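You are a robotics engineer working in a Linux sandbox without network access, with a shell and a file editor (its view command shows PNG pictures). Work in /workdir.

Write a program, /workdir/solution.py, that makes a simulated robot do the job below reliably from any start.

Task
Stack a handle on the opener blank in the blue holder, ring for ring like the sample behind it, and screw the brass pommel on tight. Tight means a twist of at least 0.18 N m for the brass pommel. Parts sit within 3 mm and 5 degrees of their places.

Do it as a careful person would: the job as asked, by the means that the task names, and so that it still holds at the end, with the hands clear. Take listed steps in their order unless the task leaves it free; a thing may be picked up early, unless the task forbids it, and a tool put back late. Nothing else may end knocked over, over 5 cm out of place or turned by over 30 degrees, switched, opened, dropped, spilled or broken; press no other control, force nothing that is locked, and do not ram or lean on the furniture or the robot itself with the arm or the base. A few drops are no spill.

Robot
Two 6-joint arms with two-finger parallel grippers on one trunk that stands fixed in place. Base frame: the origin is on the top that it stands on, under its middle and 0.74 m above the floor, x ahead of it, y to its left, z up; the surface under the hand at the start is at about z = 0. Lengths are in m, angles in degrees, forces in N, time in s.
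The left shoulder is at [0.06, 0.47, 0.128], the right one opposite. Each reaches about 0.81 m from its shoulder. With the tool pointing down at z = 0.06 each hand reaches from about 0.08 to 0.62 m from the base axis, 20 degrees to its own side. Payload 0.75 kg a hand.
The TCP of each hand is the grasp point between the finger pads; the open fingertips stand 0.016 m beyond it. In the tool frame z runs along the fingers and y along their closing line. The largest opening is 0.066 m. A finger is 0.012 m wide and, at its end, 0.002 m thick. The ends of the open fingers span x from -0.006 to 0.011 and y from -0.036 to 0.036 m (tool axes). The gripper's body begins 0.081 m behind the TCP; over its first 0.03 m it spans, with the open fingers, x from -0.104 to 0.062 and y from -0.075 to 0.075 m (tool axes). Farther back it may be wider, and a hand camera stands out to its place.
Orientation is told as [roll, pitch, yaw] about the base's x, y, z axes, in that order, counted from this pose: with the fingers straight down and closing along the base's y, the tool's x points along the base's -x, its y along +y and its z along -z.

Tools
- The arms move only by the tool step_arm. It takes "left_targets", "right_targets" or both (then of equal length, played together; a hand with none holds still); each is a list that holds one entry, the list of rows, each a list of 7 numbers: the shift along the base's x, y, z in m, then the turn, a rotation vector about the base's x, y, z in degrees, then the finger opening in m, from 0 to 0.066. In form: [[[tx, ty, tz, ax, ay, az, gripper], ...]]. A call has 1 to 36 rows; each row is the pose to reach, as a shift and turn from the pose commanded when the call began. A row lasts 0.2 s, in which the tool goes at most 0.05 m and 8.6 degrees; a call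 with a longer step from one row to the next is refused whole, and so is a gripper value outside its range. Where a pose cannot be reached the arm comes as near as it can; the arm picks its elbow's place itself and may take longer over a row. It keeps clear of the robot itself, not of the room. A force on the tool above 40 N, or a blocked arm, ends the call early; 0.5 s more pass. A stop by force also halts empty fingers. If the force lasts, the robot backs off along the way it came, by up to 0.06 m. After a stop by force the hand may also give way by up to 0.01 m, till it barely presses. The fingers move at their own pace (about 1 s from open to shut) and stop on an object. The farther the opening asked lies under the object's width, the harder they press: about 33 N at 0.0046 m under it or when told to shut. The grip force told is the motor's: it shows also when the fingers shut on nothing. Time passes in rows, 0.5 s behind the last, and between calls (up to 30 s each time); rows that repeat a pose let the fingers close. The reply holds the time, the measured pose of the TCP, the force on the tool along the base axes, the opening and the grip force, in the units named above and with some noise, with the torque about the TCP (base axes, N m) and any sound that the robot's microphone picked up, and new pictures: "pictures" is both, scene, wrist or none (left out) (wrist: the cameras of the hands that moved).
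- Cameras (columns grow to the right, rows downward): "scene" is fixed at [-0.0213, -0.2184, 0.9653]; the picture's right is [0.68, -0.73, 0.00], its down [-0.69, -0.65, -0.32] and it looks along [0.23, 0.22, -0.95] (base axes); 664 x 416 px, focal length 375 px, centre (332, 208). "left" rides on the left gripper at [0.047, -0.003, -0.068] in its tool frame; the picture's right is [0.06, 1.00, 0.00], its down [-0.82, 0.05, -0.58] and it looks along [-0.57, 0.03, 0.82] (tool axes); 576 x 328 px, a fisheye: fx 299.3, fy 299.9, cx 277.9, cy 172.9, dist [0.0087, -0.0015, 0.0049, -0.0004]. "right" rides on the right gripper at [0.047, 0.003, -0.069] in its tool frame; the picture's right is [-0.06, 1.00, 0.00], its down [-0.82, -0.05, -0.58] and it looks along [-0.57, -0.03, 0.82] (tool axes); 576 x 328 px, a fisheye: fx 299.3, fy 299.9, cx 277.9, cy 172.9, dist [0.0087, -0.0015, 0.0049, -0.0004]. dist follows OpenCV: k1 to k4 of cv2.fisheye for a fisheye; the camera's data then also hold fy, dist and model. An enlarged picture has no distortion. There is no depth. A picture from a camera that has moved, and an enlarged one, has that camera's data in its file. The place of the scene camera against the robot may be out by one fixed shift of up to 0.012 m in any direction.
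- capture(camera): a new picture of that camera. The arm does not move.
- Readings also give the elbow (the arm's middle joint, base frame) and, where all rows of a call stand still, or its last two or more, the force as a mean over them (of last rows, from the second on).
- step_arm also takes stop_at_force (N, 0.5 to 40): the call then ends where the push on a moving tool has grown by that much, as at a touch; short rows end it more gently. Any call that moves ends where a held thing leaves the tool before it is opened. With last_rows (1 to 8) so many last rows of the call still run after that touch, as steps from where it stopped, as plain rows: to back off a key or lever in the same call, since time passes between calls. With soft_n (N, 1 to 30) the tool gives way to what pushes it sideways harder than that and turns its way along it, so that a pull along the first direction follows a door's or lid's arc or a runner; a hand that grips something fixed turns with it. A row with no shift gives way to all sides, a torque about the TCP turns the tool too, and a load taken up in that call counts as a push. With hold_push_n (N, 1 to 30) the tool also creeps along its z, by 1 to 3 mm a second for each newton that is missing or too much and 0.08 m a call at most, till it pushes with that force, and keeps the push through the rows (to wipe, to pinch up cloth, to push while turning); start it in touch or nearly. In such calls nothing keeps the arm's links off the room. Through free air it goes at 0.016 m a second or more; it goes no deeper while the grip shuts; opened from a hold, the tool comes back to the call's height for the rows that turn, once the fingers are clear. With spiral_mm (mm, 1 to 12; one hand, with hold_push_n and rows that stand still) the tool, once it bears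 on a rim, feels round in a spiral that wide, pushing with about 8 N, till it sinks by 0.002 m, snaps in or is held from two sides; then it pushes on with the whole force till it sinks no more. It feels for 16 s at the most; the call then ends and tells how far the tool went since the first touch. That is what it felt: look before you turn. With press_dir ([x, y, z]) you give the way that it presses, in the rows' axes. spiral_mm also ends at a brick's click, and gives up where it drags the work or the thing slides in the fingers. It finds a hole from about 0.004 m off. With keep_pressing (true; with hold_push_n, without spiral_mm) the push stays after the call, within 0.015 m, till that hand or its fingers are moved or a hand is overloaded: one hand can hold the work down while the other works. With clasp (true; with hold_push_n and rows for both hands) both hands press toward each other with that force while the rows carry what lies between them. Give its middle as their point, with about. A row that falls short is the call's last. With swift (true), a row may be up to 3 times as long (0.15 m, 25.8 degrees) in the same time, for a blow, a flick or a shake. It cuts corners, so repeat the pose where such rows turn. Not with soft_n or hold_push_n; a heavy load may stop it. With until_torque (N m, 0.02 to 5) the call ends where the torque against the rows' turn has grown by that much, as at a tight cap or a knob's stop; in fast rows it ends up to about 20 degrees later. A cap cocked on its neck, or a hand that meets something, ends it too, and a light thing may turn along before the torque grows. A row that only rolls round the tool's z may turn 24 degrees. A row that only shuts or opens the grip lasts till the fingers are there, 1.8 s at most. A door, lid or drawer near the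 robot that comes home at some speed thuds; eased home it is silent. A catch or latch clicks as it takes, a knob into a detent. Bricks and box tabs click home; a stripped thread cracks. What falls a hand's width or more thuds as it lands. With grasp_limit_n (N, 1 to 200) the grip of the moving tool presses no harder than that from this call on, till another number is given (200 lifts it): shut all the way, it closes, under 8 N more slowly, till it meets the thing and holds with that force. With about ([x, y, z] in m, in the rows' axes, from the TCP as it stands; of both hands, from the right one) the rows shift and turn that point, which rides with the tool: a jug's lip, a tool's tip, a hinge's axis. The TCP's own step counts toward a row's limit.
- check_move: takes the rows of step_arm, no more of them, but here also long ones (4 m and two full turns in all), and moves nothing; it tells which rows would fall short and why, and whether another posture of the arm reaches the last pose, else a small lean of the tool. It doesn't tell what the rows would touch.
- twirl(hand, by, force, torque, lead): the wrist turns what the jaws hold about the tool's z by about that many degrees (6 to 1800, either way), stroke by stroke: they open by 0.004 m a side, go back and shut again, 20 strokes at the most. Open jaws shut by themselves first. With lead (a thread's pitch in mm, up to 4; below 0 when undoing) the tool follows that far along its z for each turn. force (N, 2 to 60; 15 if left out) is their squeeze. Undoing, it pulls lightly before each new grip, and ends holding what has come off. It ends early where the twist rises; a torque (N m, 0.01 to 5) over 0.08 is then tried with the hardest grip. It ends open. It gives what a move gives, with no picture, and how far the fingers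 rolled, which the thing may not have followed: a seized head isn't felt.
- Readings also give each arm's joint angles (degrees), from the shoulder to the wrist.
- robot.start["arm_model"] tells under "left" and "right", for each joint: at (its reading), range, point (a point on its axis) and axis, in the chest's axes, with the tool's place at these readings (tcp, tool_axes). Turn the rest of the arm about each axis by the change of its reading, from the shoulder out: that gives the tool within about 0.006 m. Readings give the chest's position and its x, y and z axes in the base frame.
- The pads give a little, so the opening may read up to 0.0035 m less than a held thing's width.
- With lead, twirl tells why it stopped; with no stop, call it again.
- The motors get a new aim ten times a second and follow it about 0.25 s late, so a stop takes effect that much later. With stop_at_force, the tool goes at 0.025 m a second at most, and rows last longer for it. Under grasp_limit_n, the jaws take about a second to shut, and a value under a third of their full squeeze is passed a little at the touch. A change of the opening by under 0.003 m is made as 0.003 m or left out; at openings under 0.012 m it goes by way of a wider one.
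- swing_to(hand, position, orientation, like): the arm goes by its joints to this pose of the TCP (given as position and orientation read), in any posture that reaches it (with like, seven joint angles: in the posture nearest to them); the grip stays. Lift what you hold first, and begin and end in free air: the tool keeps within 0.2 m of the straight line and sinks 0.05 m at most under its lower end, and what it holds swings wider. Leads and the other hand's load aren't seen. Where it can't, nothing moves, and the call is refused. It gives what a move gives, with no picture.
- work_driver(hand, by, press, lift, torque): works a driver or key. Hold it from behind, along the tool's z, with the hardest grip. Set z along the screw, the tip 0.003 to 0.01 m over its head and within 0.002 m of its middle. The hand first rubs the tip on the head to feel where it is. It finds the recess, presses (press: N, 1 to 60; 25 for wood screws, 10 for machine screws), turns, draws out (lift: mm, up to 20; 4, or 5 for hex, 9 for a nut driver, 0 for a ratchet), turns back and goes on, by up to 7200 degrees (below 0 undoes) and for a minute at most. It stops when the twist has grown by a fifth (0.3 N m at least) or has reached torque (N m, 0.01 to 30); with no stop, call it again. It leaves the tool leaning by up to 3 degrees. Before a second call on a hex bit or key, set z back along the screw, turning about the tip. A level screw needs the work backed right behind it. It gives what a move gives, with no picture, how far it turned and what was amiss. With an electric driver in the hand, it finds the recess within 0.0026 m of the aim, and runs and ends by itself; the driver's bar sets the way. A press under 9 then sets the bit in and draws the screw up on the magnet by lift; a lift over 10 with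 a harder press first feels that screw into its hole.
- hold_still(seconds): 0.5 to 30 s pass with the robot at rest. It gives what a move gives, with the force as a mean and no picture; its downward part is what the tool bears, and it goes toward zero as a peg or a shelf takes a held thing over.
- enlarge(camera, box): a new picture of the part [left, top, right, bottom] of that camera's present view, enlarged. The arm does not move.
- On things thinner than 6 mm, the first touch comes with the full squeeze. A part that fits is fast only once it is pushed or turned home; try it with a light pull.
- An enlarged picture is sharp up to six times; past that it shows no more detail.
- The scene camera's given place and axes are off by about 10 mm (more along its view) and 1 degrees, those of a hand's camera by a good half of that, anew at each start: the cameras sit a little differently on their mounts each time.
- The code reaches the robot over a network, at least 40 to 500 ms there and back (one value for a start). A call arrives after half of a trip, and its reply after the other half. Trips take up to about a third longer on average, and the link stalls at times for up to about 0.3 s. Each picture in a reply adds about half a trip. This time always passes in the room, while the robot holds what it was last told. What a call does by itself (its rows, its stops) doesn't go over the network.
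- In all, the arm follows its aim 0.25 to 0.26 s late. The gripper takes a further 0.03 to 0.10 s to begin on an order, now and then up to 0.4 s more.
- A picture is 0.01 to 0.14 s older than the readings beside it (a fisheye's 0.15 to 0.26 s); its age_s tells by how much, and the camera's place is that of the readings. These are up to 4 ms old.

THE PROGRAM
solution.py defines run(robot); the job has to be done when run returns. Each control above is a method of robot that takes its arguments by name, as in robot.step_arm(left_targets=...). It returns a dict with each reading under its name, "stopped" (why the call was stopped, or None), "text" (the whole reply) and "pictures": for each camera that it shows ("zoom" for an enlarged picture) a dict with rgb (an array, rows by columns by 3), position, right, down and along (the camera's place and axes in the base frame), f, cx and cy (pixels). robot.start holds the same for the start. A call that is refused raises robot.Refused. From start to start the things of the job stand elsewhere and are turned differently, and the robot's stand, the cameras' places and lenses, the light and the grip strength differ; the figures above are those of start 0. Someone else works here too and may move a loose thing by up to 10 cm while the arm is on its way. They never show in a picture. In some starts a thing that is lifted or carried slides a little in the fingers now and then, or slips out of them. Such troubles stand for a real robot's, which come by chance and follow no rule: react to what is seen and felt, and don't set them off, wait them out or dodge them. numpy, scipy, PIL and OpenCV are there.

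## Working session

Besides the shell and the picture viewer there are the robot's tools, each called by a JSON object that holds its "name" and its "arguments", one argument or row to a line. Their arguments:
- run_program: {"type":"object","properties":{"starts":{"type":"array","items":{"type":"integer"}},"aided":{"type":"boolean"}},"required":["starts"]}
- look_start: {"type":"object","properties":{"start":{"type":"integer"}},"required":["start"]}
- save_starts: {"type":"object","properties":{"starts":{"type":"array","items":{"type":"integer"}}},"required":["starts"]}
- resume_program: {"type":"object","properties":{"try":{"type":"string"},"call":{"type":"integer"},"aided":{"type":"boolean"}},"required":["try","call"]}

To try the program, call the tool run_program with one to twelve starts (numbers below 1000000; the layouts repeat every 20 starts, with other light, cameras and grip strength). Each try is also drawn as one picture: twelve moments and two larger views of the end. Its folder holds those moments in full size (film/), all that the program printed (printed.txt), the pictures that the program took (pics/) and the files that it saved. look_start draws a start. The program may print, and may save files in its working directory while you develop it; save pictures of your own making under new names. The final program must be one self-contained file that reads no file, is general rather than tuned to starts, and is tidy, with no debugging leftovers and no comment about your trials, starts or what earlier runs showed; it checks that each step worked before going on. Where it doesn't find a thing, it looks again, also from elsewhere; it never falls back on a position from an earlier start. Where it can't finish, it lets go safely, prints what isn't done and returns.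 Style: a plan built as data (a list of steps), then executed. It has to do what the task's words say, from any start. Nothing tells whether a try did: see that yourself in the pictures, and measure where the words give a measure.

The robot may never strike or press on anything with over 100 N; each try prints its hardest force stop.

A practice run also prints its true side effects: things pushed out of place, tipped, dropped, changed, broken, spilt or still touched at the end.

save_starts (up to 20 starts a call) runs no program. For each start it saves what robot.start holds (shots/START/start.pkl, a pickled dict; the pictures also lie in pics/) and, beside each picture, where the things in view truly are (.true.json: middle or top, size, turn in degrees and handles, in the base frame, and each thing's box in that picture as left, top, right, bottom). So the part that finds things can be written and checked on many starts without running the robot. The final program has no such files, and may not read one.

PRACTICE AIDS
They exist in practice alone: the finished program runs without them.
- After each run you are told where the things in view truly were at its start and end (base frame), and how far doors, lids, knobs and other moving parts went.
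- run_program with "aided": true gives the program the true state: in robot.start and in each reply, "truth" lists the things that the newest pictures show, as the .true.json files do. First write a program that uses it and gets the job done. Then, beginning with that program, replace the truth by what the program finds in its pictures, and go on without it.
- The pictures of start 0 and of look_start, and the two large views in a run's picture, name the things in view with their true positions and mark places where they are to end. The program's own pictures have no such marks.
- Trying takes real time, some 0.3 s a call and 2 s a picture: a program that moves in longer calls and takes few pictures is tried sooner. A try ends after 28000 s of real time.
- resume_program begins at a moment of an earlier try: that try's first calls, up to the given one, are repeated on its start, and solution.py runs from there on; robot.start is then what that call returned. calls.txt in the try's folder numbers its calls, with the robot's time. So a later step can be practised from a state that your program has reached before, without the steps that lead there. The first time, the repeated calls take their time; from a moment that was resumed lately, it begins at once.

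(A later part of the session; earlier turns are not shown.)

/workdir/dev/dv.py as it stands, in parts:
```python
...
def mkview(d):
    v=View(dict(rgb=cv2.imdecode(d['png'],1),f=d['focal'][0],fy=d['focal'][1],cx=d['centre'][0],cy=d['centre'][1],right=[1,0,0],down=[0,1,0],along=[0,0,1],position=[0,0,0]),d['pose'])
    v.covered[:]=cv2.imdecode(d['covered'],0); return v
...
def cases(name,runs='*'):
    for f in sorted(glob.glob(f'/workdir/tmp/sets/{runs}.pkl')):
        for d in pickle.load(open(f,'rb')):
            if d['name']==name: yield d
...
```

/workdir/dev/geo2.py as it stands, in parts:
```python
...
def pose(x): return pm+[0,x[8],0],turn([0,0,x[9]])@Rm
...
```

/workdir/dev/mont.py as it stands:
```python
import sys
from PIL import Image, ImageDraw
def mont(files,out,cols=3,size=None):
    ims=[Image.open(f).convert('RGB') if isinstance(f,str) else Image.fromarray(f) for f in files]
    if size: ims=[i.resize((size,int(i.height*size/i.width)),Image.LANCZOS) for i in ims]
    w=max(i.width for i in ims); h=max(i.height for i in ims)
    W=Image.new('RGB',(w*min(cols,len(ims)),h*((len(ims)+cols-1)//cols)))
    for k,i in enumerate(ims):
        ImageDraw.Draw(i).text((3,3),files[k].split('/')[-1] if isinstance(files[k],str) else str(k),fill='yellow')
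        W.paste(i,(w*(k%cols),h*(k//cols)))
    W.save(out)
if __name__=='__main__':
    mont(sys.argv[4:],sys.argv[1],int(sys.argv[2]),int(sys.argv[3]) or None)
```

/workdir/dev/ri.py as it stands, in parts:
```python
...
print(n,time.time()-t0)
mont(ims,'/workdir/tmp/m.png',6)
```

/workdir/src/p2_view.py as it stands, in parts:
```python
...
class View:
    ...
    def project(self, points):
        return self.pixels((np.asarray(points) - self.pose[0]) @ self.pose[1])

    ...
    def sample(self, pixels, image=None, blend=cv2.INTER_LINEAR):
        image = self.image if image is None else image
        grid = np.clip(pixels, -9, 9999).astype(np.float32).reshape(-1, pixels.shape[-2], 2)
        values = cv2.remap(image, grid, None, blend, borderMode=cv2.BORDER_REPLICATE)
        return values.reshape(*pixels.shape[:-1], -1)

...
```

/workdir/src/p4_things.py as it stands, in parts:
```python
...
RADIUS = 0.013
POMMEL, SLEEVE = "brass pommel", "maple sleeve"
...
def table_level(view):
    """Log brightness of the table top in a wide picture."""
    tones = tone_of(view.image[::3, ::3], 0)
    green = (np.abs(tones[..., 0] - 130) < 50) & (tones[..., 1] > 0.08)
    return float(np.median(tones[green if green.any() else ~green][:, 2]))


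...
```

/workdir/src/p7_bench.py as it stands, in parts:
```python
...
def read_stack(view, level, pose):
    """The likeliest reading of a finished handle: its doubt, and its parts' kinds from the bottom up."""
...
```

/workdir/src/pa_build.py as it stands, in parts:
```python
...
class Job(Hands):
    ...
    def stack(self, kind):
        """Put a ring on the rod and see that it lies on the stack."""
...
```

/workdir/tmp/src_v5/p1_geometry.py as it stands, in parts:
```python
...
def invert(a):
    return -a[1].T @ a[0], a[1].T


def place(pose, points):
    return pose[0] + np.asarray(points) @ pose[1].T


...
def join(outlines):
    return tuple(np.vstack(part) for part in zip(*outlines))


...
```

{"name": "run_program", "arguments": {
  "starts": [50,51,33,35]
}}

```text
start 50: the program ran to its end; ended at 589 s after 383 calls; force stops 22, the hardest at 50 N; side effects: op pommel is still touched; picture: runs/030_start50/film.png
truly, at the start (base frame, m): brass ferrule middle [0.167, -0.227, 0.023], turned 126.0 degrees; black spacer middle [0.177, 0.184, 0.02], turned 103.0 degrees; red spacer middle [0.179, -0.146, 0.02], turned 126.0 degrees; white spacer middle [0.095, 0.285, 0.02], turned 103.0 degrees; leather washer middle [0.154, -0.308, 0.022], turned 126.0 degrees; leather washer middle [0.152, 0.297, 0.022], turned 103.0 degrees; copper ring middle [0.248, -0.239, 0.02], turned 126.0 degrees; maple sleeve middle [0.269, 0.228, 0.01], turned 30.0 degrees; copper ring middle [0.12, 0.172, 0.02], turned 103.0 degrees; leather washer middle [0.086, -0.214, 0.022], turned 126.0 degrees; leather washer middle [0.064, 0.159, 0.022], turned 103.0 degrees; white spacer middle [0.164, 0.241, 0.02], turned 103.0 degrees; blue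 spacer middle [0.201, -0.274, 0.02], turned 126.0 degrees; black spacer middle [0.12, -0.261, 0.02], turned 126.0 degrees; brass pommel middle [0.084, 0.325, 0.013], turned -160.0 degrees; green spacer middle [0.214, -0.193, 0.02], turned 126.0 degrees
truly, at the end (base frame, m): black spacer middle [0.15, 0.0, 0.18], turned 140.0 degrees; white spacer middle [0.15, 0.0, 0.099], turned 101.0 degrees; leather washer middle [0.15, 0.0, 0.115], turned 132.0 degrees; maple sleeve middle [0.15, 0.0, 0.134], turned 39.0 degrees; copper ring middle [0.15, 0.0, 0.122], turned 154.0 degrees; leather washer middle [0.15, 0.0, 0.106], turned 161.0 degrees; white spacer middle [0.15, 0.0, 0.17], turned 134.0 degrees; brass pommel middle [0.254, 0.258, 0.026], turned -124.0 degrees; right ring board middle [0.108, 0.228, 0.011], turned 103.0 degrees; yellow spacer middle [0.039, 0.272, 0.02], turned 103.0 degrees; opener blank middle [0.15, 0.0, 0.1], turned 90.0 degrees; left ring board middle [0.166, -0.228, 0.011], turned 126.0 degrees; green spacer middle [0.213, -0.194, 0.02], turned 126.0 degrees
passed its limit at 45 N (the readings are from after the stop); the commanded pose is now the measured one
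start the pommel on the rod: stopped in row 9 (left hand): the force on the tool passed its limit at 50 N (the readings are from after the stop); the commanded pose is now the measured one
start the pommel on the rod: stopped in row 9 (left hand): the force on the tool passed its limit at 48 N (the readings are from after the stop); the commanded pose is now the measured one
start the pommel on the rod: stopped in row 9 (left hand): the force on the tool passed its limit at 48 N (the readings are from after the stop); the commanded pose is now the measured one
start the pommel on the rod: stopped in row 8 (left hand): the force on the tool passed its limit at 50 N (the readings are from after the stop); the commanded pose is now the measured one
start the pommel on the rod: stopped in row 8 (left hand): the force on the tool passed its limit at 47 N (the readings are from after the stop); the commanded pose is now the measured one
start the pommel on the rod: stopped in row 9 (left hand): the force on the tool passed its limit at 47 N (the readings are from after the stop); the commanded pose is now the measured one
start the pommel on the rod: stopped in row 9 (left hand): the force on the tool passed its limit at 48 N (the readings are from after the stop); the commanded pose is now the measured one
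start the pommel on the rod: stopped in row 9 (left hand): the force on the tool passed its limit at 49 N (the readings are from after the stop); the commanded pose is now the measured one
start the pommel on the rod: stopped in row 9 (left hand): the force on the tool passed its limit at 47 N (the readings are from after the stop); the commanded pose is now the measured one
clear the hands: stopped in row 8 (left hand): the force on the tool passed its limit at 49 N (the readings are from after the stop); the commanded pose is now the measured one
clear the hands: stopped in row 9 (left hand): the force on the tool passed its limit at 47 N (the readings are from after the stop); the commanded pose is now the measured one
clear the hands: stopped in row 8 (left hand): the force on the tool passed its limit at 48 N (the readings are from after the stop); the commanded pose is now the measured one
Not done: start the pommel on the rod; screw the pommel down; tighten the pommel; leave the handle upright; compare the handle with the sample; clear the hands

start 51: the program ran to its end; ended at 622 s after 365 calls; force stops 0; side effects: none; picture: runs/030_start51/film.png
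truly, at the start (base frame, m): brass ferrule middle [0.4, 0.111, 0.023], turned -108.0 degrees; black spacer middle [0.309, -0.179, 0.02], turned -96.0 degrees; red spacer middle [0.327, 0.074, 0.02], turned -108.0 degrees; white spacer middle [0.354, -0.3, 0.02], turned -96.0 degrees; leather washer middle [0.474, 0.148, 0.022], turned -108.0 degrees; leather washer middle [0.296, -0.294, 0.022], turned -96.0 degrees; copper ring middle [0.363, 0.184, 0.02], turned -108.0 degrees; maple sleeve middle [0.254, -0.091, 0.01], turned -74.0 degrees; copper ring middle [0.366, -0.185, 0.02], turned -96.0 degrees; leather washer middle [0.438, 0.038, 0.022], turned -108.0 degrees; leather washer middle [0.424, -0.191, 0.022], turned -96.0 degrees; white spacer middle [0.302, -0.236, 0.02], turned -96.0 degrees; blue spacer middle [0.418, 0.166, 0.02], turned -108.0 degrees; black spacer middle [0.456, 0.093, 0.02], turned -108.0 degrees; brass pommel middle [0.36, -0.243, 0.026], turned -96.0 degrees; opener blank middle [0.3, -0.05, 0.1], turned -90.0 degrees
truly, at the end (base frame, m): brass ferrule middle [0.3, -0.05, 0.082], turned -75.0 degrees; black spacer middle [0.3, -0.05, 0.089], turned -34.0 degrees; red spacer middle [0.3, -0.05, 0.094], turned -66.0 degrees; white spacer middle [0.3, -0.05, 0.17], turned -16.0 degrees; leather washer middle [0.3, -0.05, 0.154], turned -87.0 degrees; leather washer middle [0.3, -0.05, 0.106], turned -32.0 degrees; copper ring middle [0.3, -0.05, 0.147], turned -80.0 degrees; maple sleeve middle [0.3, -0.05, 0.135], turned -38.0 degrees; copper ring middle [0.3, -0.05, 0.122], turned -30.0 degrees; leather washer middle [0.3, -0.05, 0.163], turned -74.0 degrees; leather washer middle [0.3, -0.05, 0.115], turned -109.0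 degrees; white spacer middle [0.3, -0.05, 0.099], turned -30.0 degrees; blue spacer middle [0.3, -0.05, 0.175], turned -83.0 degrees; black spacer middle [0.3, -0.05, 0.18], turned -81.0 degrees; brass pommel middle [0.3, -0.05, 0.192], turned -1.0 degrees; yellow spacer middle [0.409, -0.307, 0.02], turned -96.0 degrees
DBG twists [0.0, 0.02, 0.07, 0.12, 0.18, 0.2, 0.18, 0.2, 0.24, 0.28, 0.3]
DBG lean [-0.1  0.6 -2.6] [-0.7 -0.5  1.2]
The handle is stacked and its pommel is tight.

start 33: the program ran to its end; ended at 1107 s after 599 calls; force stops 0; side effects: none; picture: runs/030_start33/film.png
truly, at the start (base frame, m): brass ferrule middle [0.177, 0.257, 0.023], turned -122.0 degrees; black spacer middle [0.189, -0.072, 0.02], turned -91.0 degrees; red spacer middle [0.097, 0.238, 0.02], turned -122.0 degrees; white spacer middle [0.244, -0.189, 0.02], turned -91.0 degrees; leather washer middle [0.257, 0.275, 0.022], turned -122.0 degrees; leather washer middle [0.186, -0.188, 0.022], turned -91.0 degrees; copper ring middle [0.158, 0.336, 0.02], turned -122.0 degrees; maple sleeve middle [0.11, -0.03, 0.01], turned -64.0 degrees; copper ring middle [0.247, -0.073, 0.02], turned -91.0 degrees; leather washer middle [0.196, 0.177, 0.022], turned -122.0 degrees; leather washer middle [0.304, -0.074, 0.022], turned -91.0 degrees; white spacer middle [0.187, -0.13, 0.02], turned -91.0 degrees; blue spacer middle [0.208, 0.306, 0.02], turned -122.0 degrees; black spacer middle [0.226, 0.226, 0.02], turned -122.0 degrees; brass pommel middle [0.237, -0.257, 0.009], turned -39.0 degrees; green spacer middle [0.128, 0.287, 0.02], turned -122.0 degrees
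truly, at the end (base frame, m): brass ferrule middle [0.2, 0.05, 0.082], turned -80.0 degrees; black spacer middle [0.187, -0.075, 0.02], turned -91.0 degrees; red spacer middle [0.2, 0.05, 0.094], turned -66.0 degrees; white spacer middle [0.2, 0.05, 0.127], turned -95.0 degrees; leather washer middle [0.257, 0.276, 0.022], turned -122.0 degrees; leather washer middle [0.2, 0.05, 0.106], turned -105.0 degrees; copper ring middle [0.158, 0.337, 0.02], turned -122.0 degrees; maple sleeve middle [0.11, -0.03, 0.01], turned -64.0 degrees; copper ring middle [0.2, 0.05, 0.122], turned -104.0 degrees; leather washer middle [0.195, 0.177, 0.022], turned -122.0 degrees; leather washer middle [0.2, 0.05, 0.115], turned -97.0 degrees; blue spacer middle [0.207, 0.306, 0.02], turned -122.0 degrees; black spacer middle [0.2, 0.05, 0.089], turned -91.0 degrees; brass pommel middle [0.237, -0.257, 0.009], turned -39.0 degrees; green spacer middle [0.127, 0.288, 0.02], turned -122.0 degrees; yellow spacer middle [0.301, -0.193, 0.02], turned -91.0 degrees
stack ring 8 (white spacer): the white spacer doesn't show on the stack
stack ring 9 (white spacer): no white spacer is found within reach
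stack ring 9 (white spacer): the white spacer isn't where it was
stack ring 9 (white spacer): the white spacer doesn't keep its place
stack ring 9 (white spacer): the white spacer isn't where it was
stack ring 9 (white spacer): the white spacer isn't where it was
stack ring 9 (white spacer): the white spacer isn't where it was
stack ring 9 (white spacer): the white spacer isn't where it was
stack ring 9 (white spacer): the white spacer isn't where it was
stack ring 9 (white spacer): the white spacer isn't where it was
stack ring 9 (white spacer): the left arm fell short of its goal
stack ring 9 (white spacer): the white spacer isn't where it was
stack ring 9 (white spacer): the white spacer isn't where it was
stack ring 9 (white spacer): the white spacer isn't where it was
stack ring 9 (white spacer): the white spacer isn't where it was
stack ring 9 (white spacer): the white spacer isn't where it was
stack ring 9 (white spacer): the white spacer isn't where it was
stack ring 9 (white spacer): the white spacer isn't where it was
stack ring 9 (white spacer): the white spacer isn't where it was
stack ring 9 (white spacer): the white spacer isn't where it was
stack ring 9 (white spacer): the white spacer isn't where it was
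Not done: stack ring 9 (white spacer); stack ring 10 (white spacer); stack ring 11 (white spacer); stack ring 12 (copper ring); stack ring 13 (leather washer); stack ring 14 (leather washer); stack ring 15 (white spacer); stack ring 16 (blue spacer); stack ring 17 (black spacer); start the pommel on the rod; screw the pommel down; tighten the pommel; leave the handle upright; compare the handle with the sample

start 35: the program ran to its end; ended at 57 s after 31 calls; force stops 0; side effects: none; picture: runs/030_start35/film.png
truly, at the start (base frame, m): brass ferrule middle [0.136, 0.211, 0.023], turned -111.0 degrees; black spacer middle [0.169, -0.116, 0.02], turned -85.0 degrees; red spacer middle [0.061, 0.177, 0.02], turned -111.0 degrees; white spacer middle [0.237, -0.226, 0.02], turned -85.0 degrees; leather washer middle [0.21, 0.245, 0.022], turned -111.0 degrees; leather washer middle [0.179, -0.232, 0.022], turned -85.0 degrees; copper ring middle [0.102, 0.285, 0.02], turned -111.0 degrees; maple sleeve middle [0.144, 0.016, 0.01], turned 54.0 degrees; copper ring middle [0.227, -0.111, 0.02], turned -85.0 degrees; leather washer middle [0.17, 0.136, 0.022], turned -111.0 degrees; leather washer middle [0.284, -0.106, 0.022], turned -85.0 degrees; white spacer middle [0.174, -0.174, 0.02], turned -85.0 degrees; blue spacer middle [0.156, 0.265, 0.02], turned -111.0 degrees; black spacer middle [0.19, 0.19, 0.02], turned -111.0 degrees; brass pommel middle [0.232, -0.308, 0.009], turned 52.0 degrees; left ring board middle [0.136, 0.211, 0.011], turned -111.0 degrees
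truly, at the end (base frame, m): brass ferrule middle [0.136, 0.211, 0.023], turned -111.0 degrees; black spacer middle [0.169, -0.116, 0.02], turned -85.0 degrees; red spacer middle [0.061, 0.177, 0.02], turned -111.0 degrees; white spacer middle [0.237, -0.226, 0.02], turned -85.0 degrees; leather washer middle [0.21, 0.245, 0.022], turned -111.0 degrees; leather washer middle [0.179, -0.232, 0.022], turned -85.0 degrees; copper ring middle [0.102, 0.285, 0.02], turned -111.0 degrees; maple sleeve middle [0.144, 0.016, 0.01], turned 54.0 degrees; copper ring middle [0.227, -0.111, 0.02], turned -85.0 degrees; leather washer middle [0.17, 0.136, 0.022], turned -111.0 degrees; leather washer middle [0.284, -0.106, 0.022], turned -85.0 degrees; white spacer middle [0.174, -0.174, 0.02], turned -85.0 degrees; blue spacer middle [0.156, 0.265, 0.02], turned -111.0 degrees; black spacer middle [0.19, 0.19, 0.02], turned -111.0 degrees; brass pommel middle [0.232, -0.308, 0.009], turned 52.0 degrees; yellow spacer middle [0.295, -0.221, 0.02], turned -85.0 degrees
read the sample: the sample can't be read
read the sample: the sample can't be read
read the sample: the sample can't be read
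Not done: read the sample; stack the rings; screw the pommel on
```

```bash
cd /workdir/dev; export OMP_NUM_THREADS=1 OPENBLAS_NUM_THREADS=1
(timeout 570 python3 collect.py 030_start33 030_start35) & (timeout 570 python3 collect.py 030_start50 030_start51); wait
cat > d1.py <<'E'
from dv import *
GOOD=('brass ferrule','black spacer','red spacer','white spacer','leather washer','leather washer','copper ring',SLEEVE,'copper ring','leather washer','leather washer','white spacer','blue spacer','black spacer',POMMEL)
ims=[]
for d in cases('handle'):
    v=mkview(d['view']); pose=d['pose']
    R=[read_stack(v,table_level(v)+s,pose) for s in (0,-.15,.15,.3)]
    print(len(ims),d['run'],d['i'],' '.join('%.0f%s'%(r[0],'' if r[1]==GOOD else 'X') for r in R),'lvl %.2f'%table_level(v))
    eye=place(invert(pose),v.pose[0]); a,z=np.meshgrid(np.arctan2(eye[1],eye[0])+np.linspace(-1.4,1.4,60),np.linspace(.205,.07,400))
    ims.append(v.sample(v.project(place(pose,np.stack([RADIUS*np.cos(a),RADIUS*np.sin(a),z],-1)))).astype(np.uint8).copy())
    cv2.putText(ims[-1],str(len(ims)-1),(2,14),0,.5,(255,0,255),1)
while len(ims)%25: ims.append(0*ims[0])
cv2.imwrite('/workdir/tmp/m.png',np.vstack([np.hstack([np.pad(i,((3,3),(4,4),(0,0))) for i in ims[k:k+25]]) for k in range(0,len(ims),25)])[...,::-1])
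E
python3 d1.py
```

```text
0 026_start20 20 19 23 29 81 lvl 4.56
1 026_start20 22 17 69 26 75 lvl 4.57
2 026_start20 328 18 18 29 84 lvl 4.66
3 026_start24 19 118X 223X 55 21 lvl 4.36
4 026_start24 21 181X 279X 81 28 lvl 4.38
5 026_start24 348 20 21 23 66 lvl 4.45
6 026_start27 19 19 74 19 43 lvl 4.53
7 026_start27 21 16 123 16 31 lvl 4.57
8 026_start27 356 20 19 41 61 lvl 4.65
9 026_start34 19 27 31 25 55 lvl 4.80
10 026_start34 21 23 93 23 45 lvl 4.72
11 026_start34 374 16 16 30 63 lvl 4.73
12 028_start22 21 32 56 37 85 lvl 4.39
13 028_start22 23 30 104 31 73 lvl 4.44
14 028_start22 345 24 26 23 49 lvl 4.45
15 028_start25 19 22 69 23 38 lvl 4.53
16 028_start25 21 18 115 18 25 lvl 4.58
17 028_start25 361 41 19 86 136X lvl 4.74
18 028_start26 19 45 63 53 87X lvl 4.37
19 028_start26 21 48 103 50 84X lvl 4.38
20 028_start26 373 36 37 35 46 lvl 4.44
21 028_start28 19 24 28 24 37 lvl 4.63
22 028_start28 21 29X 82X 29X 38X lvl 4.79
23 028_start28 23 22 21 24 51 lvl 4.74
24 028_start28 355 25 17 50 96X lvl 4.89
25 029_start29 20 76 86 86 105X lvl 4.52
26 029_start29 22 88X 136X 86X 110X lvl 4.58
27 029_start29 24 66 66 97X 111X lvl 4.47
28 029_start29 26 69 93 71 94X lvl 4.51
29 029_start32 19 33 35 39 90 lvl 4.70
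30 029_start32 21 34 44 44 89X lvl 4.69Traceback (most recent call last):
  File "/workdir/dev/collect.py", line 35, in <module>
    with contextlib.redirect_stdout(io.StringIO()): trace(run,9999,9999,level=0,hook=hook)
                                                    ~~~~~^^^^^^^^^^^^^^^^^^^^^^^^^^^^^^^^^
  File "/workdir/dev/tr.py", line 34, in trace
    try: M.run(R)
         ~~~~~^^^
  File "/workdir/runs/030_start50/solution.py", line 2149, in run
    undone = execute(job, building_plan(job))
  File "/workdir/runs/030_start50/solution.py", line 2140, in execute
    return [step.aim for step in dropwhile(lambda step: attempt(job, step), plan)]
                                 ~~~~~~~~~^^^^^^^^^^^^^^^^^^^^^^^^^^^^^^^^^^^^^^^
  File "/workdir/runs/030_start50/solution.py", line 2140, in <lambda>
    return [step.aim for step in dropwhile(lambda step: attempt(job, step), plan)]
                                                        ~~~~~~~^^^^^^^^^^^
  File "/workdir/runs/030_start50/solution.py", line 2128, in attempt
    step.action(*step.arguments)
    ~~~~~~~~~~~^^^^^^^^^^^^^^^^^
  File "/workdir/runs/030_start50/solution.py", line 1954, in stack
    if not tops_stack(view, arm.level, kind, bench, arm.rod_drift):
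           ~~~~~~~~~~^^^^^^^^^^^^^^^^^^^^^^^^^^^^^^^^^^^^^^^^^^^^^
  File "/workdir/dev/tr.py", line 16, in g
    if after: after(r,s,*a,**k)
              ~~~~~^^^^^^^^^^^^
  File "/workdir/dev/collect.py", line 32, in <lambda>
    wrap(M,'tops_stack',lambda r,s,v,level,kind,top,*x:rec('tops',view=slim(v),level=level,kind=kind,top=top if isinstance(top,np.ndarray) else top.holder[0]+top.stack_top*UP+(x[0] if x else 0),out=r,stacked=list(M.job.bench.stacked),holder=M.job.bench.holder,side=norm(v.pose[0]-top)>.17))
                                                                                                                                                                                                                                                                              ~~~~~~~~~^~~~
TypeError: unsupported operand type(s) for -: 'float' and 'Bench'
Traceback (most recent call last):
  File "/workdir/dev/collect.py", line 35, in <module>
    with contextlib.redirect_stdout(io.StringIO()): trace(run,9999,9999,level=0,hook=hook)
                                                    ~~~~~^^^^^^^^^^^^^^^^^^^^^^^^^^^^^^^^^
  File "/workdir/dev/tr.py", line 34, in trace
    try: M.run(R)
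         ~~~~~^^^
  File "/workdir/runs/030_start33/solution.py", line 2149, in run
    undone = execute(job, building_plan(job))
  File "/workdir/runs/030_start33/solution.py", line 2140, in execute
    return [step.aim for step in dropwhile(lambda step: attempt(job, step), plan)]
                                 ~~~~~~~~~^^^^^^^^^^^^^^^^^^^^^^^^^^^^^^^^^^^^^^^
  File "/workdir/runs/030_start33/solution.py", line 2140, in <lambda>
    return [step.aim for step in dropwhile(lambda step: attempt(job, step), plan)]
                                                        ~~~~~~~^^^^^^^^^^^
  File "/workdir/runs/030_start33/solution.py", line 2128, in attempt
    step.action(*step.arguments)
    ~~~~~~~~~~~^^^^^^^^^^^^^^^^^
  File "/workdir/runs/030_start33/solution.py", line 1954, in stack
    if not tops_stack(view, arm.level, kind, bench, arm.rod_drift):
           ~~~~~~~~~~^^^^^^^^^^^^^^^^^^^^^^^^^^^^^^^^^^^^^^^^^^^^^
  File "/workdir/dev/tr.py", line 16, in g
    if after: after(r,s,*a,**k)
              ~~~~~^^^^^^^^^^^^
  File "/workdir/dev/collect.py", line 32, in <lambda>
    wrap(M,'tops_stack',lambda r,s,v,level,kind,top,*x:rec('tops',view=slim(v),level=level,kind=kind,top=top if isinstance(top,np.ndarray) else top.holder[0]+top.stack_top*UP+(x[0] if x else 0),out=r,stacked=list(M.job.bench.stacked),holder=M.job.bench.holder,side=norm(v.pose[0]-top)>.17))
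                                                                                                                                                                                                                                                                              ~~~~~~~~~^~~~
TypeError: unsupported operand type(s) for -: 'float' and 'Bench'
```

View /workdir/tmp/m.png

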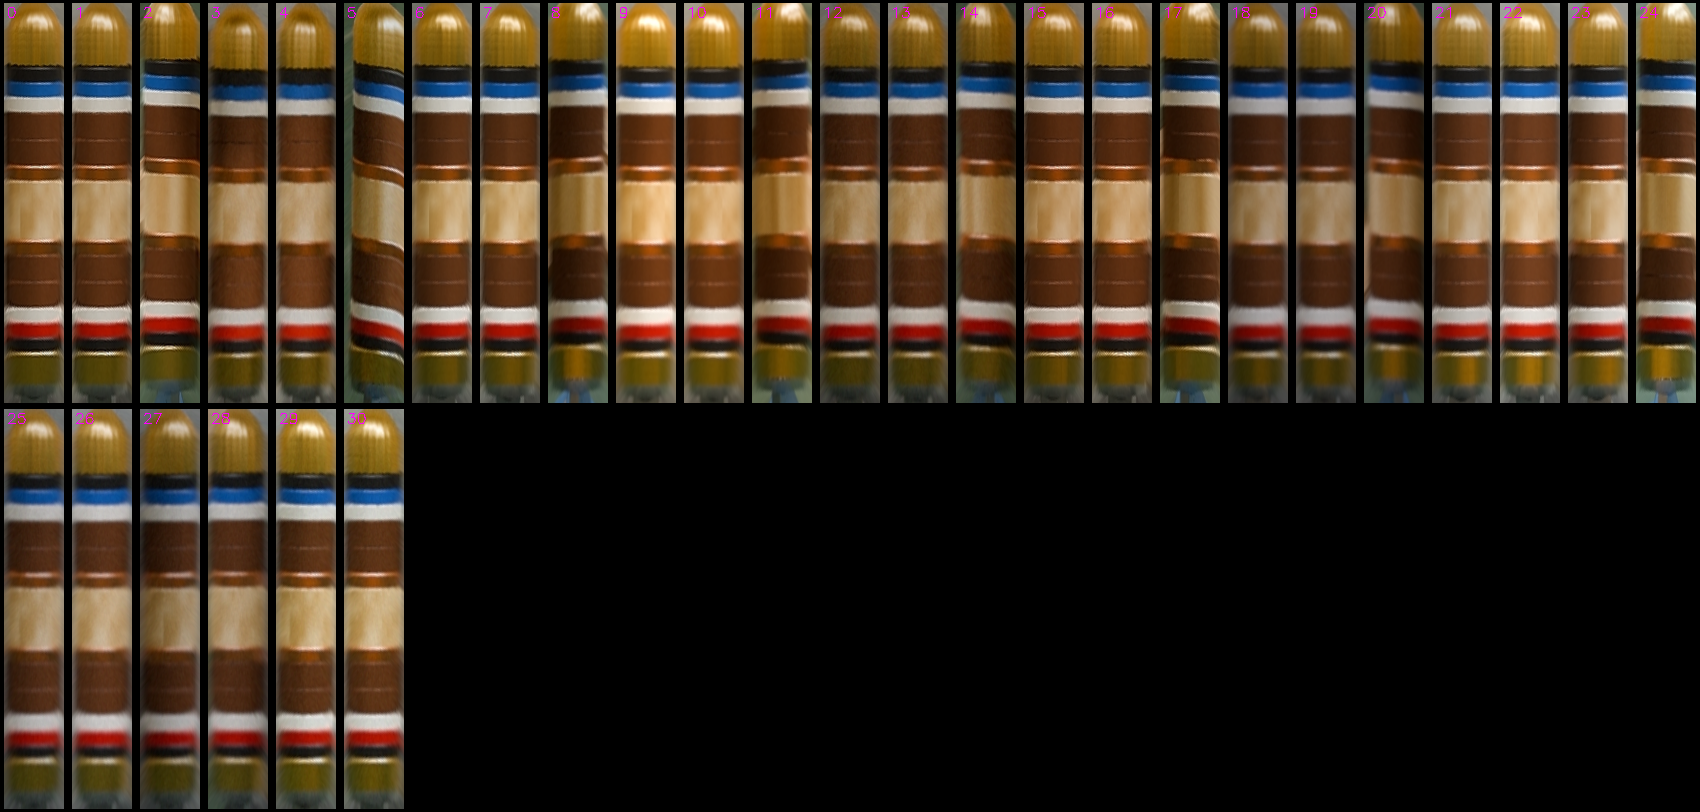

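```bash
cd /workdir/dev; export OMP_NUM_THREADS=1 OPENBLAS_NUM_THREADS=1
sed -i 's/side=norm(v.pose\[0\]-top)>.17/side=not x and not isinstance(top,np.ndarray) or isinstance(top,np.ndarray) and norm(v.pose[0]-top)>.17/' collect.py
(timeout 570 python3 collect.py 030_start35 030_start33 029_start31) & (timeout 570 python3 collect.py 030_start50 030_start51); wait
sed -i "s/cases('handle')/cases('handle','0[23][09]*')/" d1.py; python3 d1.py
```

```text
030_start50 93
030_start51 102
030_start35 5
030_start33 143
029_start31 198
0 029_start29 20 76 86 86 105X lvl 4.52
1 029_start29 22 88X 136X 86X 110X lvl 4.58
2 029_start29 24 66 66 97X 111X lvl 4.47
3 029_start29 26 69 93 71 94X lvl 4.51
4 029_start31 30 17 23 17 34 lvl 4.92
5 029_start31 32 19 82 20 27 lvl 4.91
6 029_start32 19 33 35 39 90 lvl 4.70
7 029_start32 21 34 44 44 89X lvl 4.69
8 030_start33 21 37X 49X 37X 50X lvl 4.61
9 030_start33 23 28X 60X 28X 36X lvl 4.63
10 030_start35 18 82X 91X 85X 76X lvl 4.61
11 030_start50 21 36 208 32 31 lvl 4.34
12 030_start50 23 32 166 29 29 lvl 4.33
13 030_start51 30 46 51 46 62 lvl 4.63
14 030_start51 32 46 63 44 58 lvl 4.49
15 030_start51 364 34 35 52 91X lvl 4.61
```

View /workdir/tmp/m.png

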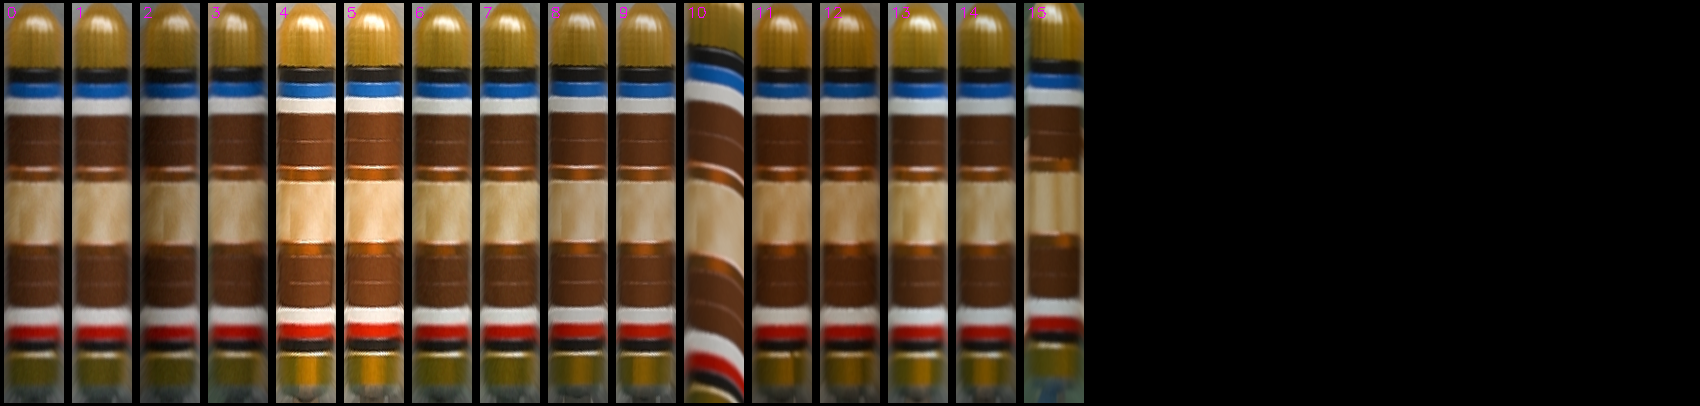

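```bash
cd /workdir; wc -l src/*.py; ls runs | tail -20; cat src/pa*.py
```

```text
    16 src/p0_head.py
   123 src/p1_geometry.py
   176 src/p2_view.py
    59 src/p3_kin.py
   167 src/p4_things.py
    48 src/p5_find.py
   252 src/p6_arm.py
   369 src/p7_bench.py
   286 src/p8_survey.py
   302 src/p9_hands.py
   353 src/pa_build.py
  2151 total
024_start3
025_start1
026_start20
026_start24
026_start27
026_start34
027_start2
027_start5
028_start22
028_start25
028_start26
028_start28
029_start29
029_start30
029_start31
029_start32
030_start33
030_start35
030_start50
030_start51


# ---------------------------------------------------------------- building the handle

# Twists in N m; the doubt covers the friction and the noise in the wrist's reading.
SEATING_TWIST, TIGHT, TWIST_DOUBT, AMPLE_TWIST = 0.1, 0.18, 0.06, 0.28
PITCH, MOST_TURNS = 0.001, 6
FIRM_GAP, AJAR = 0.0235, 0.04
POMMEL_IN_HAND = np.array([0.0018, 0, 0.0098])


class Job(Hands):
    """The steps of the job."""

    def __init__(self, robot):
        super().__init__(robot)
        self.pattern = ()
        self.screwer = self.pommel = self.plumb = None
        self.seated = False

    def read_sample(self):
        """Read the sample's rings from different sides until two readings agree."""
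        bench, readings = self.bench, []
        for turned in (0, 25, -25, 45, -45):
            arm, view = self.face(bench.sample[0], lambda arm: heading(bench.sample[1][:, 0]) + turned)
            pose = view and self.sight(arm, view, SAMPLE, bench.sample)
            if pose is not None:
                bench.sample = pose
                kinds = read_handle(view, pose)
                if kinds and kinds in readings:
                    self.pattern = kinds
                    return
                readings.append(kinds)
        raise Setback("the sample can't be read")

    def measure_load(self, arm, view):
        """Find how the part now lies in the fingers."""
        outline, expected = part_outline(arm.load.kind), compose(arm.tool, arm.load.pose)
        edges, best = edges_of(arm.load.kind, view), None
        for pitch, depth in product((0, 0.2, -0.2, 0.45, -0.45), (0, 0.004, -0.004)):
            start = nudged(expected, np.r_[depth * unit(expected[0] - view.pose[0]), pitch * arm.tool[1][:, 1]])
            fit = edges.fit(outline, edges.align(outline, start, 0.008)[0], [0.003] * 3 + [0.1] * 3)
            if best is None or fit.support > best.support + 0.02:
                best = fit
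            if best.support > 0.7:
                break
        if best.support < 0.45:
            raise Setback(f"the {arm.load.kind} doesn't show in the fingers")
        if arm.load.kind == POMMEL:
            square = best.pose[0], arm.tool[1] @ TOOL_DOWN
            fit = best_of(edges.fits_near(outline, square, [0.003] * 3 + [0.001] * 3, 0.003, (0.002, -0.002)))
            if fit.support > best.support - 0.07 or degrees_between(best.pose[1][:, 2], square[1][:, 2]) < 7:
                best = fit
        arm.load = replace(arm.load, pose=compose(invert(arm.tool), best.pose))
        view.cover(place(best.pose, outline(place(invert(best.pose), view.pose[0]))[0]), 2)

    def measure_tip(self, arm, view):
        """Find the rod's end; the blank has some play in its holder."""
        outline, expected = tip_outline(ROD_TOP - self.bench.stack_top), (self.rod_end(arm), np.eye(3))

        def merit(fit):
            return fit.support * min(1, fit.seen + 0.55)

        fits = view.fits_near(outline, expected, UPRIGHT_SPREAD, 0.012, (0, 0.005, -0.005, 0.01, -0.01))
        likeliest = max(fits, key=merit).pose
        for rise in np.arange(-0.012, 0.021, 0.004):
            fits += view.fits_near(outline, shifted(likeliest, rise * UP), UPRIGHT_SPREAD, 0.002, [0])
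        fit = max(fits, key=merit)
        arm.rod_drift = fit.pose[0] - self.bench.tip
        if fit.support < 0.72 or fit.seen < 0.9 or norm(arm.rod_drift) > 0.022:
            arm.rod_drift = None
            raise Setback("the rod's end doesn't show")

    def line_up(self, arm):
        """Bring the held part just over the rod's end; return the tool's attitude there."""
        for look in range(3):
            approach = self.rod_approach(arm, arm.load)
            if approach is None:
                raise Setback(f"the {arm.load.kind} can't be brought to the rod as it is held")
            yaw, hover = approach
            change = difference(hover, arm.tool)
            if look and norm(change[:3]) < 0.016 and norm(change[3:]) < np.radians(10):
                break
            self.travel(arm, arm.linkage.inverse(hover), hold=2)
            view = arm.look((self.rod_end(arm) + place(arm.tool, arm.load.pose[0])) / 2, 100)
            self.measure_load(arm, view)
            self.measure_tip(arm, view)
        if not is_square(arm.load):
            raise Setback("the pommel has turned in the fingers")
        axes = upright(arm.load, yaw)
        near = carrying(arm.load, axes, self.rod_end(arm) + 0.0045 * UP)
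        arm.slide(shifted(near, 0.005 * UP), near, step=0.007)
        if not arm.settle(near, underside(arm.load), 0.0007, 0.002):
            raise Setback(f"the {arm.load.kind} doesn't come to rest over the rod")
        return axes

    def enter(self, arm, depth):
        """Put the held part's hole over the rod's end, this deep."""
        self.misses += 1
        axes, load, tip = self.line_up(arm), arm.load, self.rod_end(arm)
        entered = carrying(load, axes, tip - depth * UP)
        try:
            arm.slide(entered, step=0.004)
            if arm.miss(entered, underside(load))[2] > depth - 0.004:
                arm.steer(entered, underside(load))
            self.measure_load(arm, arm.look(place(arm.tool, load.pose[0]), 90))
            if (tip - place(arm.tool, underside(arm.load)))[2] < 0.0025 or degrees_between(load.axis, arm.load.axis) > 9:
                raise Setback(f"the {load.kind} caught on the rod's end")
        except Setback:
            arm.slide(shifted(arm.tool, 0.025 * UP), step=0.008)
            raise
        self.misses = 0

    def lower(self, arm):
        """Guide the ring down the rod as far as the fingers may go, let it go and return a picture of the stack."""
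        bench, load, axes = self.bench, arm.load, arm.tool[1]
        points = bench.holder[0] + np.arange(bench.stack_top + 0.002, ROD_TOP - 0.006, 0.001)[:, None] * UP
        q = arm.linkage.inverse((points - axes @ underside(load), np.tile(axes, (len(points), 1, 1))))
        barred = ~arm.can_take(q) | (clearance(arm.body(q, 0.022), bench.obstacles()) < 0.002)
        arm.load = None
        if not barred[-1:].all():
            with suppress(Halt):
                lowest = points[np.flatnonzero(barred).max(initial=-1) + 1]
                arm.slide(carrying(load, axes, lowest + arm.rod_drift), step=0.011)
        arm.jaws(AJAR)
        view = arm.look(bench.holder[0] + arm.rod_drift + (bench.stack_top + HEIGHT[load.kind]) * UP, 90)
        arm.slide(shifted(arm.tool, 0.035 * unit(axes[:, 0] * [1, 1, 0]) + 0.012 * UP), step=0.02)
        return view

    def view_handle(self, turned):
        """A picture of the handle from the side, with its pose taken from the holder, and its light; or None twice."""
        holder = self.bench.holder
        arm, view = self.face(holder[0], lambda arm: arm.bearing(holder[0]) + turned)
        pose = view and self.sight(arm, view, HOLDER, holder)
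        if pose is None:
            return None, None
        view.pose = shifted(view.pose, holder[0] - pose[0])
        return view, arm.level

    def has_landed(self, kind):
        """Whether a ring that left the fingers at the rod lies on the stack."""
        bench = self.bench
        if kind not in self.last_seen or norm((self.last_seen[kind] - bench.tip)[:2]) > 0.04:
            return False
        views = (self.view_handle(turned) for turned in (0, 40, -40))
        return any(tops_stack(view, level, kind, bench) for view, level in views if view)

    def stack(self, kind):
        """Put a ring on the rod and see that it lies on the stack."""
        bench = self.bench
        if not self.has_landed(kind):
            arm = self.fetch(kind)
            self.enter(arm, 0.006)
            self.last_seen[kind] = bench.tip
            view = self.lower(arm)
            if not tops_stack(view, arm.level, kind, bench, arm.rod_drift):
                raise Setback(f"the {kind} doesn't show on the stack")
        del self.last_seen[kind]
        bench.stacked.append(kind)

    def roll_range(self, arm):
        """The last joint's angles between which the hand can turn on the spot."""
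        angles = np.radians(np.arange(-165, 166, 15))
        q = np.c_[np.tile(arm.q[:5], (len(angles), 1)), angles]
        obstacles = self.bench.obstacles()
        room = clearance(arm.body(q, AJAR), obstacles[obstacles[:, -1] > 0.21])
        barred = angles[room < min(0.02, np.median(room))]
        return barred[barred < arm.q[5]].max(initial=-np.pi) + 0.3, barred[barred > arm.q[5]].min(initial=np.pi) - 0.3

    def find_pommel(self, arm):
        """Find the pommel on the rod between the open fingers; tell whether it is there."""
        outline, expected = part_outline(POMMEL), (self.pommel, np.eye(3))
        for attempt in range(2):
            if attempt:
                arm.slide(shifted(arm.tool, 0.008 * UP), step=0.004)
            view = arm.look(self.pommel, 90)
            fits = view.yellowness.fits_near(outline, expected, [0.005, 0.005, 0.002] + [0.001] * 3, 0.008,
                                             (0, 0.002, -0.002, 0.005, -0.005))
            fit = max(fits, key=lambda fit: fit.support - 30 * abs(fit.pose[0][2] - self.pommel[2]))
            if fit.support > 0.5 and has_face_of(view, arm.level, POMMEL, fit.pose):
                self.pommel = fit.pose[0]
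                return True
        return False

    def grip_pommel(self, arm):
        """Centre the open hand on the pommel and grip."""
        axes = attitude(heading(-arm.tool[1][:, 0]), 0)
        arm.opening = AJAR
        if not arm.settle((self.pommel - axes @ POMMEL_IN_HAND, axes), POMMEL_IN_HAND, 0.0011, 0.0011):
            raise Setback("the hand doesn't come to rest round the pommel")
        arm.jaws(0)
        if not FIRM_GAP < arm.gap < 0.028:
            self.wind_back(arm)
            raise Setback("the fingers didn't close on the pommel")

    def wind_back(self, arm):
        """Let the pommel go and turn the hand back, after a miss to other flutes; tell whether the pommel is there."""
        arm.jaws(AJAR)
        arm.roll(self.roll_range(arm)[0] + np.radians(10) * (self.misses % 3) - arm.q[5], 23)
        return self.find_pommel(arm)

    def stroke(self, arm):
        """Turn the gripped pommel as far as the wrist goes or till it seats; return by how many turns."""
        start = arm.q[5]
        try:
            arm.roll(np.clip(self.roll_range(arm)[1] - start, 0, np.radians(320)), 9, until_torque=SEATING_TWIST)
            self.seated = arm.gap < FIRM_GAP
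        except Halt:
            self.seated = True
        turns = (arm.q[5] - start) / (2 * np.pi)
        self.pommel = self.pommel - PITCH * turns * UP
        return turns

    def start_pommel(self):
        """Set the pommel on the rod, start it on its thread and see that it stays there."""
        arm = self.screwer = self.fetch(POMMEL)
        self.enter(arm, 0.007)
        self.pommel, self.last_seen[POMMEL] = place(arm.tool, arm.load.pose[0]), self.bench.tip
        arm.load = None
        self.stroke(arm)
        if not self.wind_back(arm):
            self.withdraw(arm)
            raise Setback("the pommel didn't stay on the rod")
        self.plumb = self.pommel

    def run_down(self):
        """Turn the pommel, stroke by stroke, till it seats."""
        arm, turns = self.screwer, 0
        while not self.seated:
            if turns > MOST_TURNS:
                raise Setback("the pommel doesn't seat")
            self.grip_pommel(arm)
            turns += max(0.15, self.stroke(arm))
            self.wind_back(arm)

    def tighten(self):
        """Turn the seated pommel on in small steps, till the twist is ample or the fingers begin to slip."""
        self.run_down()
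        arm, felt = self.screwer, [0.0]
        self.grip_pommel(arm)
        with suppress(Halt):
            while len(felt) < 15 and max(felt) - 0.05 < felt[-1] < AMPLE_TWIST and arm.gap > FIRM_GAP:
                before = arm.twist
                arm.roll(np.radians(3), 4)
                felt.append((before + arm.twist) / 2)
        print("DBG twists", np.round(felt, 2).tolist())
        if max(felt) < TIGHT + TWIST_DOUBT:
            self.seated, self.misses = max(felt) > SEATING_TWIST, self.misses + 1
            self.wind_back(arm)
            raise Setback(f"the twist rose to only {max(felt):.2f} N m")

    def straighten(self):
        """See that the twist hasn't left the blank wedged aslant in its holder, or stand it up."""
        arm = self.screwer
        if not self.wind_back(arm):
            raise Setback("the pommel doesn't show on the rod")
        lean = (self.pommel - self.plumb) * [1, 1, 0]
        print("DBG lean", (1000 * (self.pommel - self.plumb)).round(1), (1000 * (self.plumb - self.rod_end(arm))).round(1))
        if norm(lean) > 0.002:
            self.grip_pommel(arm)
            self.pommel = self.pommel - lean - 0.001 * UP
            arm.slide((self.pommel - arm.tool[1] @ POMMEL_IN_HAND, arm.tool[1]), step=0.002)
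            raise Setback(f"the handle leant by {1000 * norm(lean):.0f} mm")
        self.withdraw(arm)

    def compare(self):
        """See from the side that the handle reads like the sample."""
        views = (self.view_handle(turned)[0] for turned in (0, 40, -40))
        if not any(read_handle(view, self.bench.holder) == self.pattern for view in views if view):
            raise Setback("the handle doesn't look like the sample")

    def withdraw(self, arm):
        """Open a hand and lift it off whatever it was round."""
        arm.jaws(max(AJAR, arm.opening))
        arm.slide(shifted(arm.tool, 0.025 * UP))

    def clear_hands(self):
        """Set down what the hands may still hold, and park them."""
        for arm in sorted(self.arms, key=lambda arm: arm.parked):
            if arm.load is not None:
                self.set_down(arm)
            elif arm is self.screwer and norm(arm.tool[0] - self.rod_end(arm)) < 0.03:
                self.withdraw(arm)
            self.park(arm)

    def recover(self):
        """Take stock after a setback."""
        for arm in self.arms:
            if arm.load is not None and arm.gap < 0.02:
                self.last_seen[arm.load.kind] = arm.tool[0]
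                arm.load = None


# ---------------------------------------------------------------- the plan

@dataclass(frozen=True)
class Step:
    aim: str
    action: object
    arguments: tuple = ()
    attempts: int = 3


def looking_plan(job):
    return [
        Step("check the hand cameras", job.seat_cameras),
        Step("find the boards, the holder and the sample", job.find_fixtures),
        Step("look over the left board", job.survey_with, ("left",)),
        Step("look over the right board", job.survey_with, ("right",)),
        Step("read the sample", job.read_sample),
    ]


def building_plan(job):
    rings = job.pattern[:-1]
    return [
        *(Step(f"stack ring {number} ({kind})", job.stack, (kind,), 20) for number, kind in enumerate(rings, 1)),
        Step("start the pommel on the rod", job.start_pommel, attempts=20),
        Step("screw the pommel down", job.run_down, attempts=5),
        Step("tighten the pommel", job.tighten, attempts=5),
        Step("leave the handle upright", job.straighten, attempts=4),
        Step("compare the handle with the sample", job.compare, attempts=2),
    ]


def attempt(job, step):
    """Try a step as often as it takes and may; tell whether it is done."""
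    for _ in range(step.attempts):
        try:
            step.action(*step.arguments)
            return True
        except (Setback, job.robot.Refused, ValueError, cv2.error) as setback:
            print(f"{step.aim}: {setback}")
            job.recover()
            if isinstance(setback, Impasse):
                break
    return False


def execute(job, plan):
    """Do the steps in their order; return the aims of those left undone."""
    return [step.aim for step in dropwhile(lambda step: attempt(job, step), plan)]


def run(robot):
    job = Job(robot)
    undone = execute(job, looking_plan(job))
    if undone:
        undone += ["stack the rings", "screw the pommel on"]
    else:
        undone = execute(job, building_plan(job))
    undone += execute(job, [Step("clear the hands", job.clear_hands)])
    print("Not done: " + "; ".join(undone) if undone else "The handle is stacked and its pommel is tight.")
```

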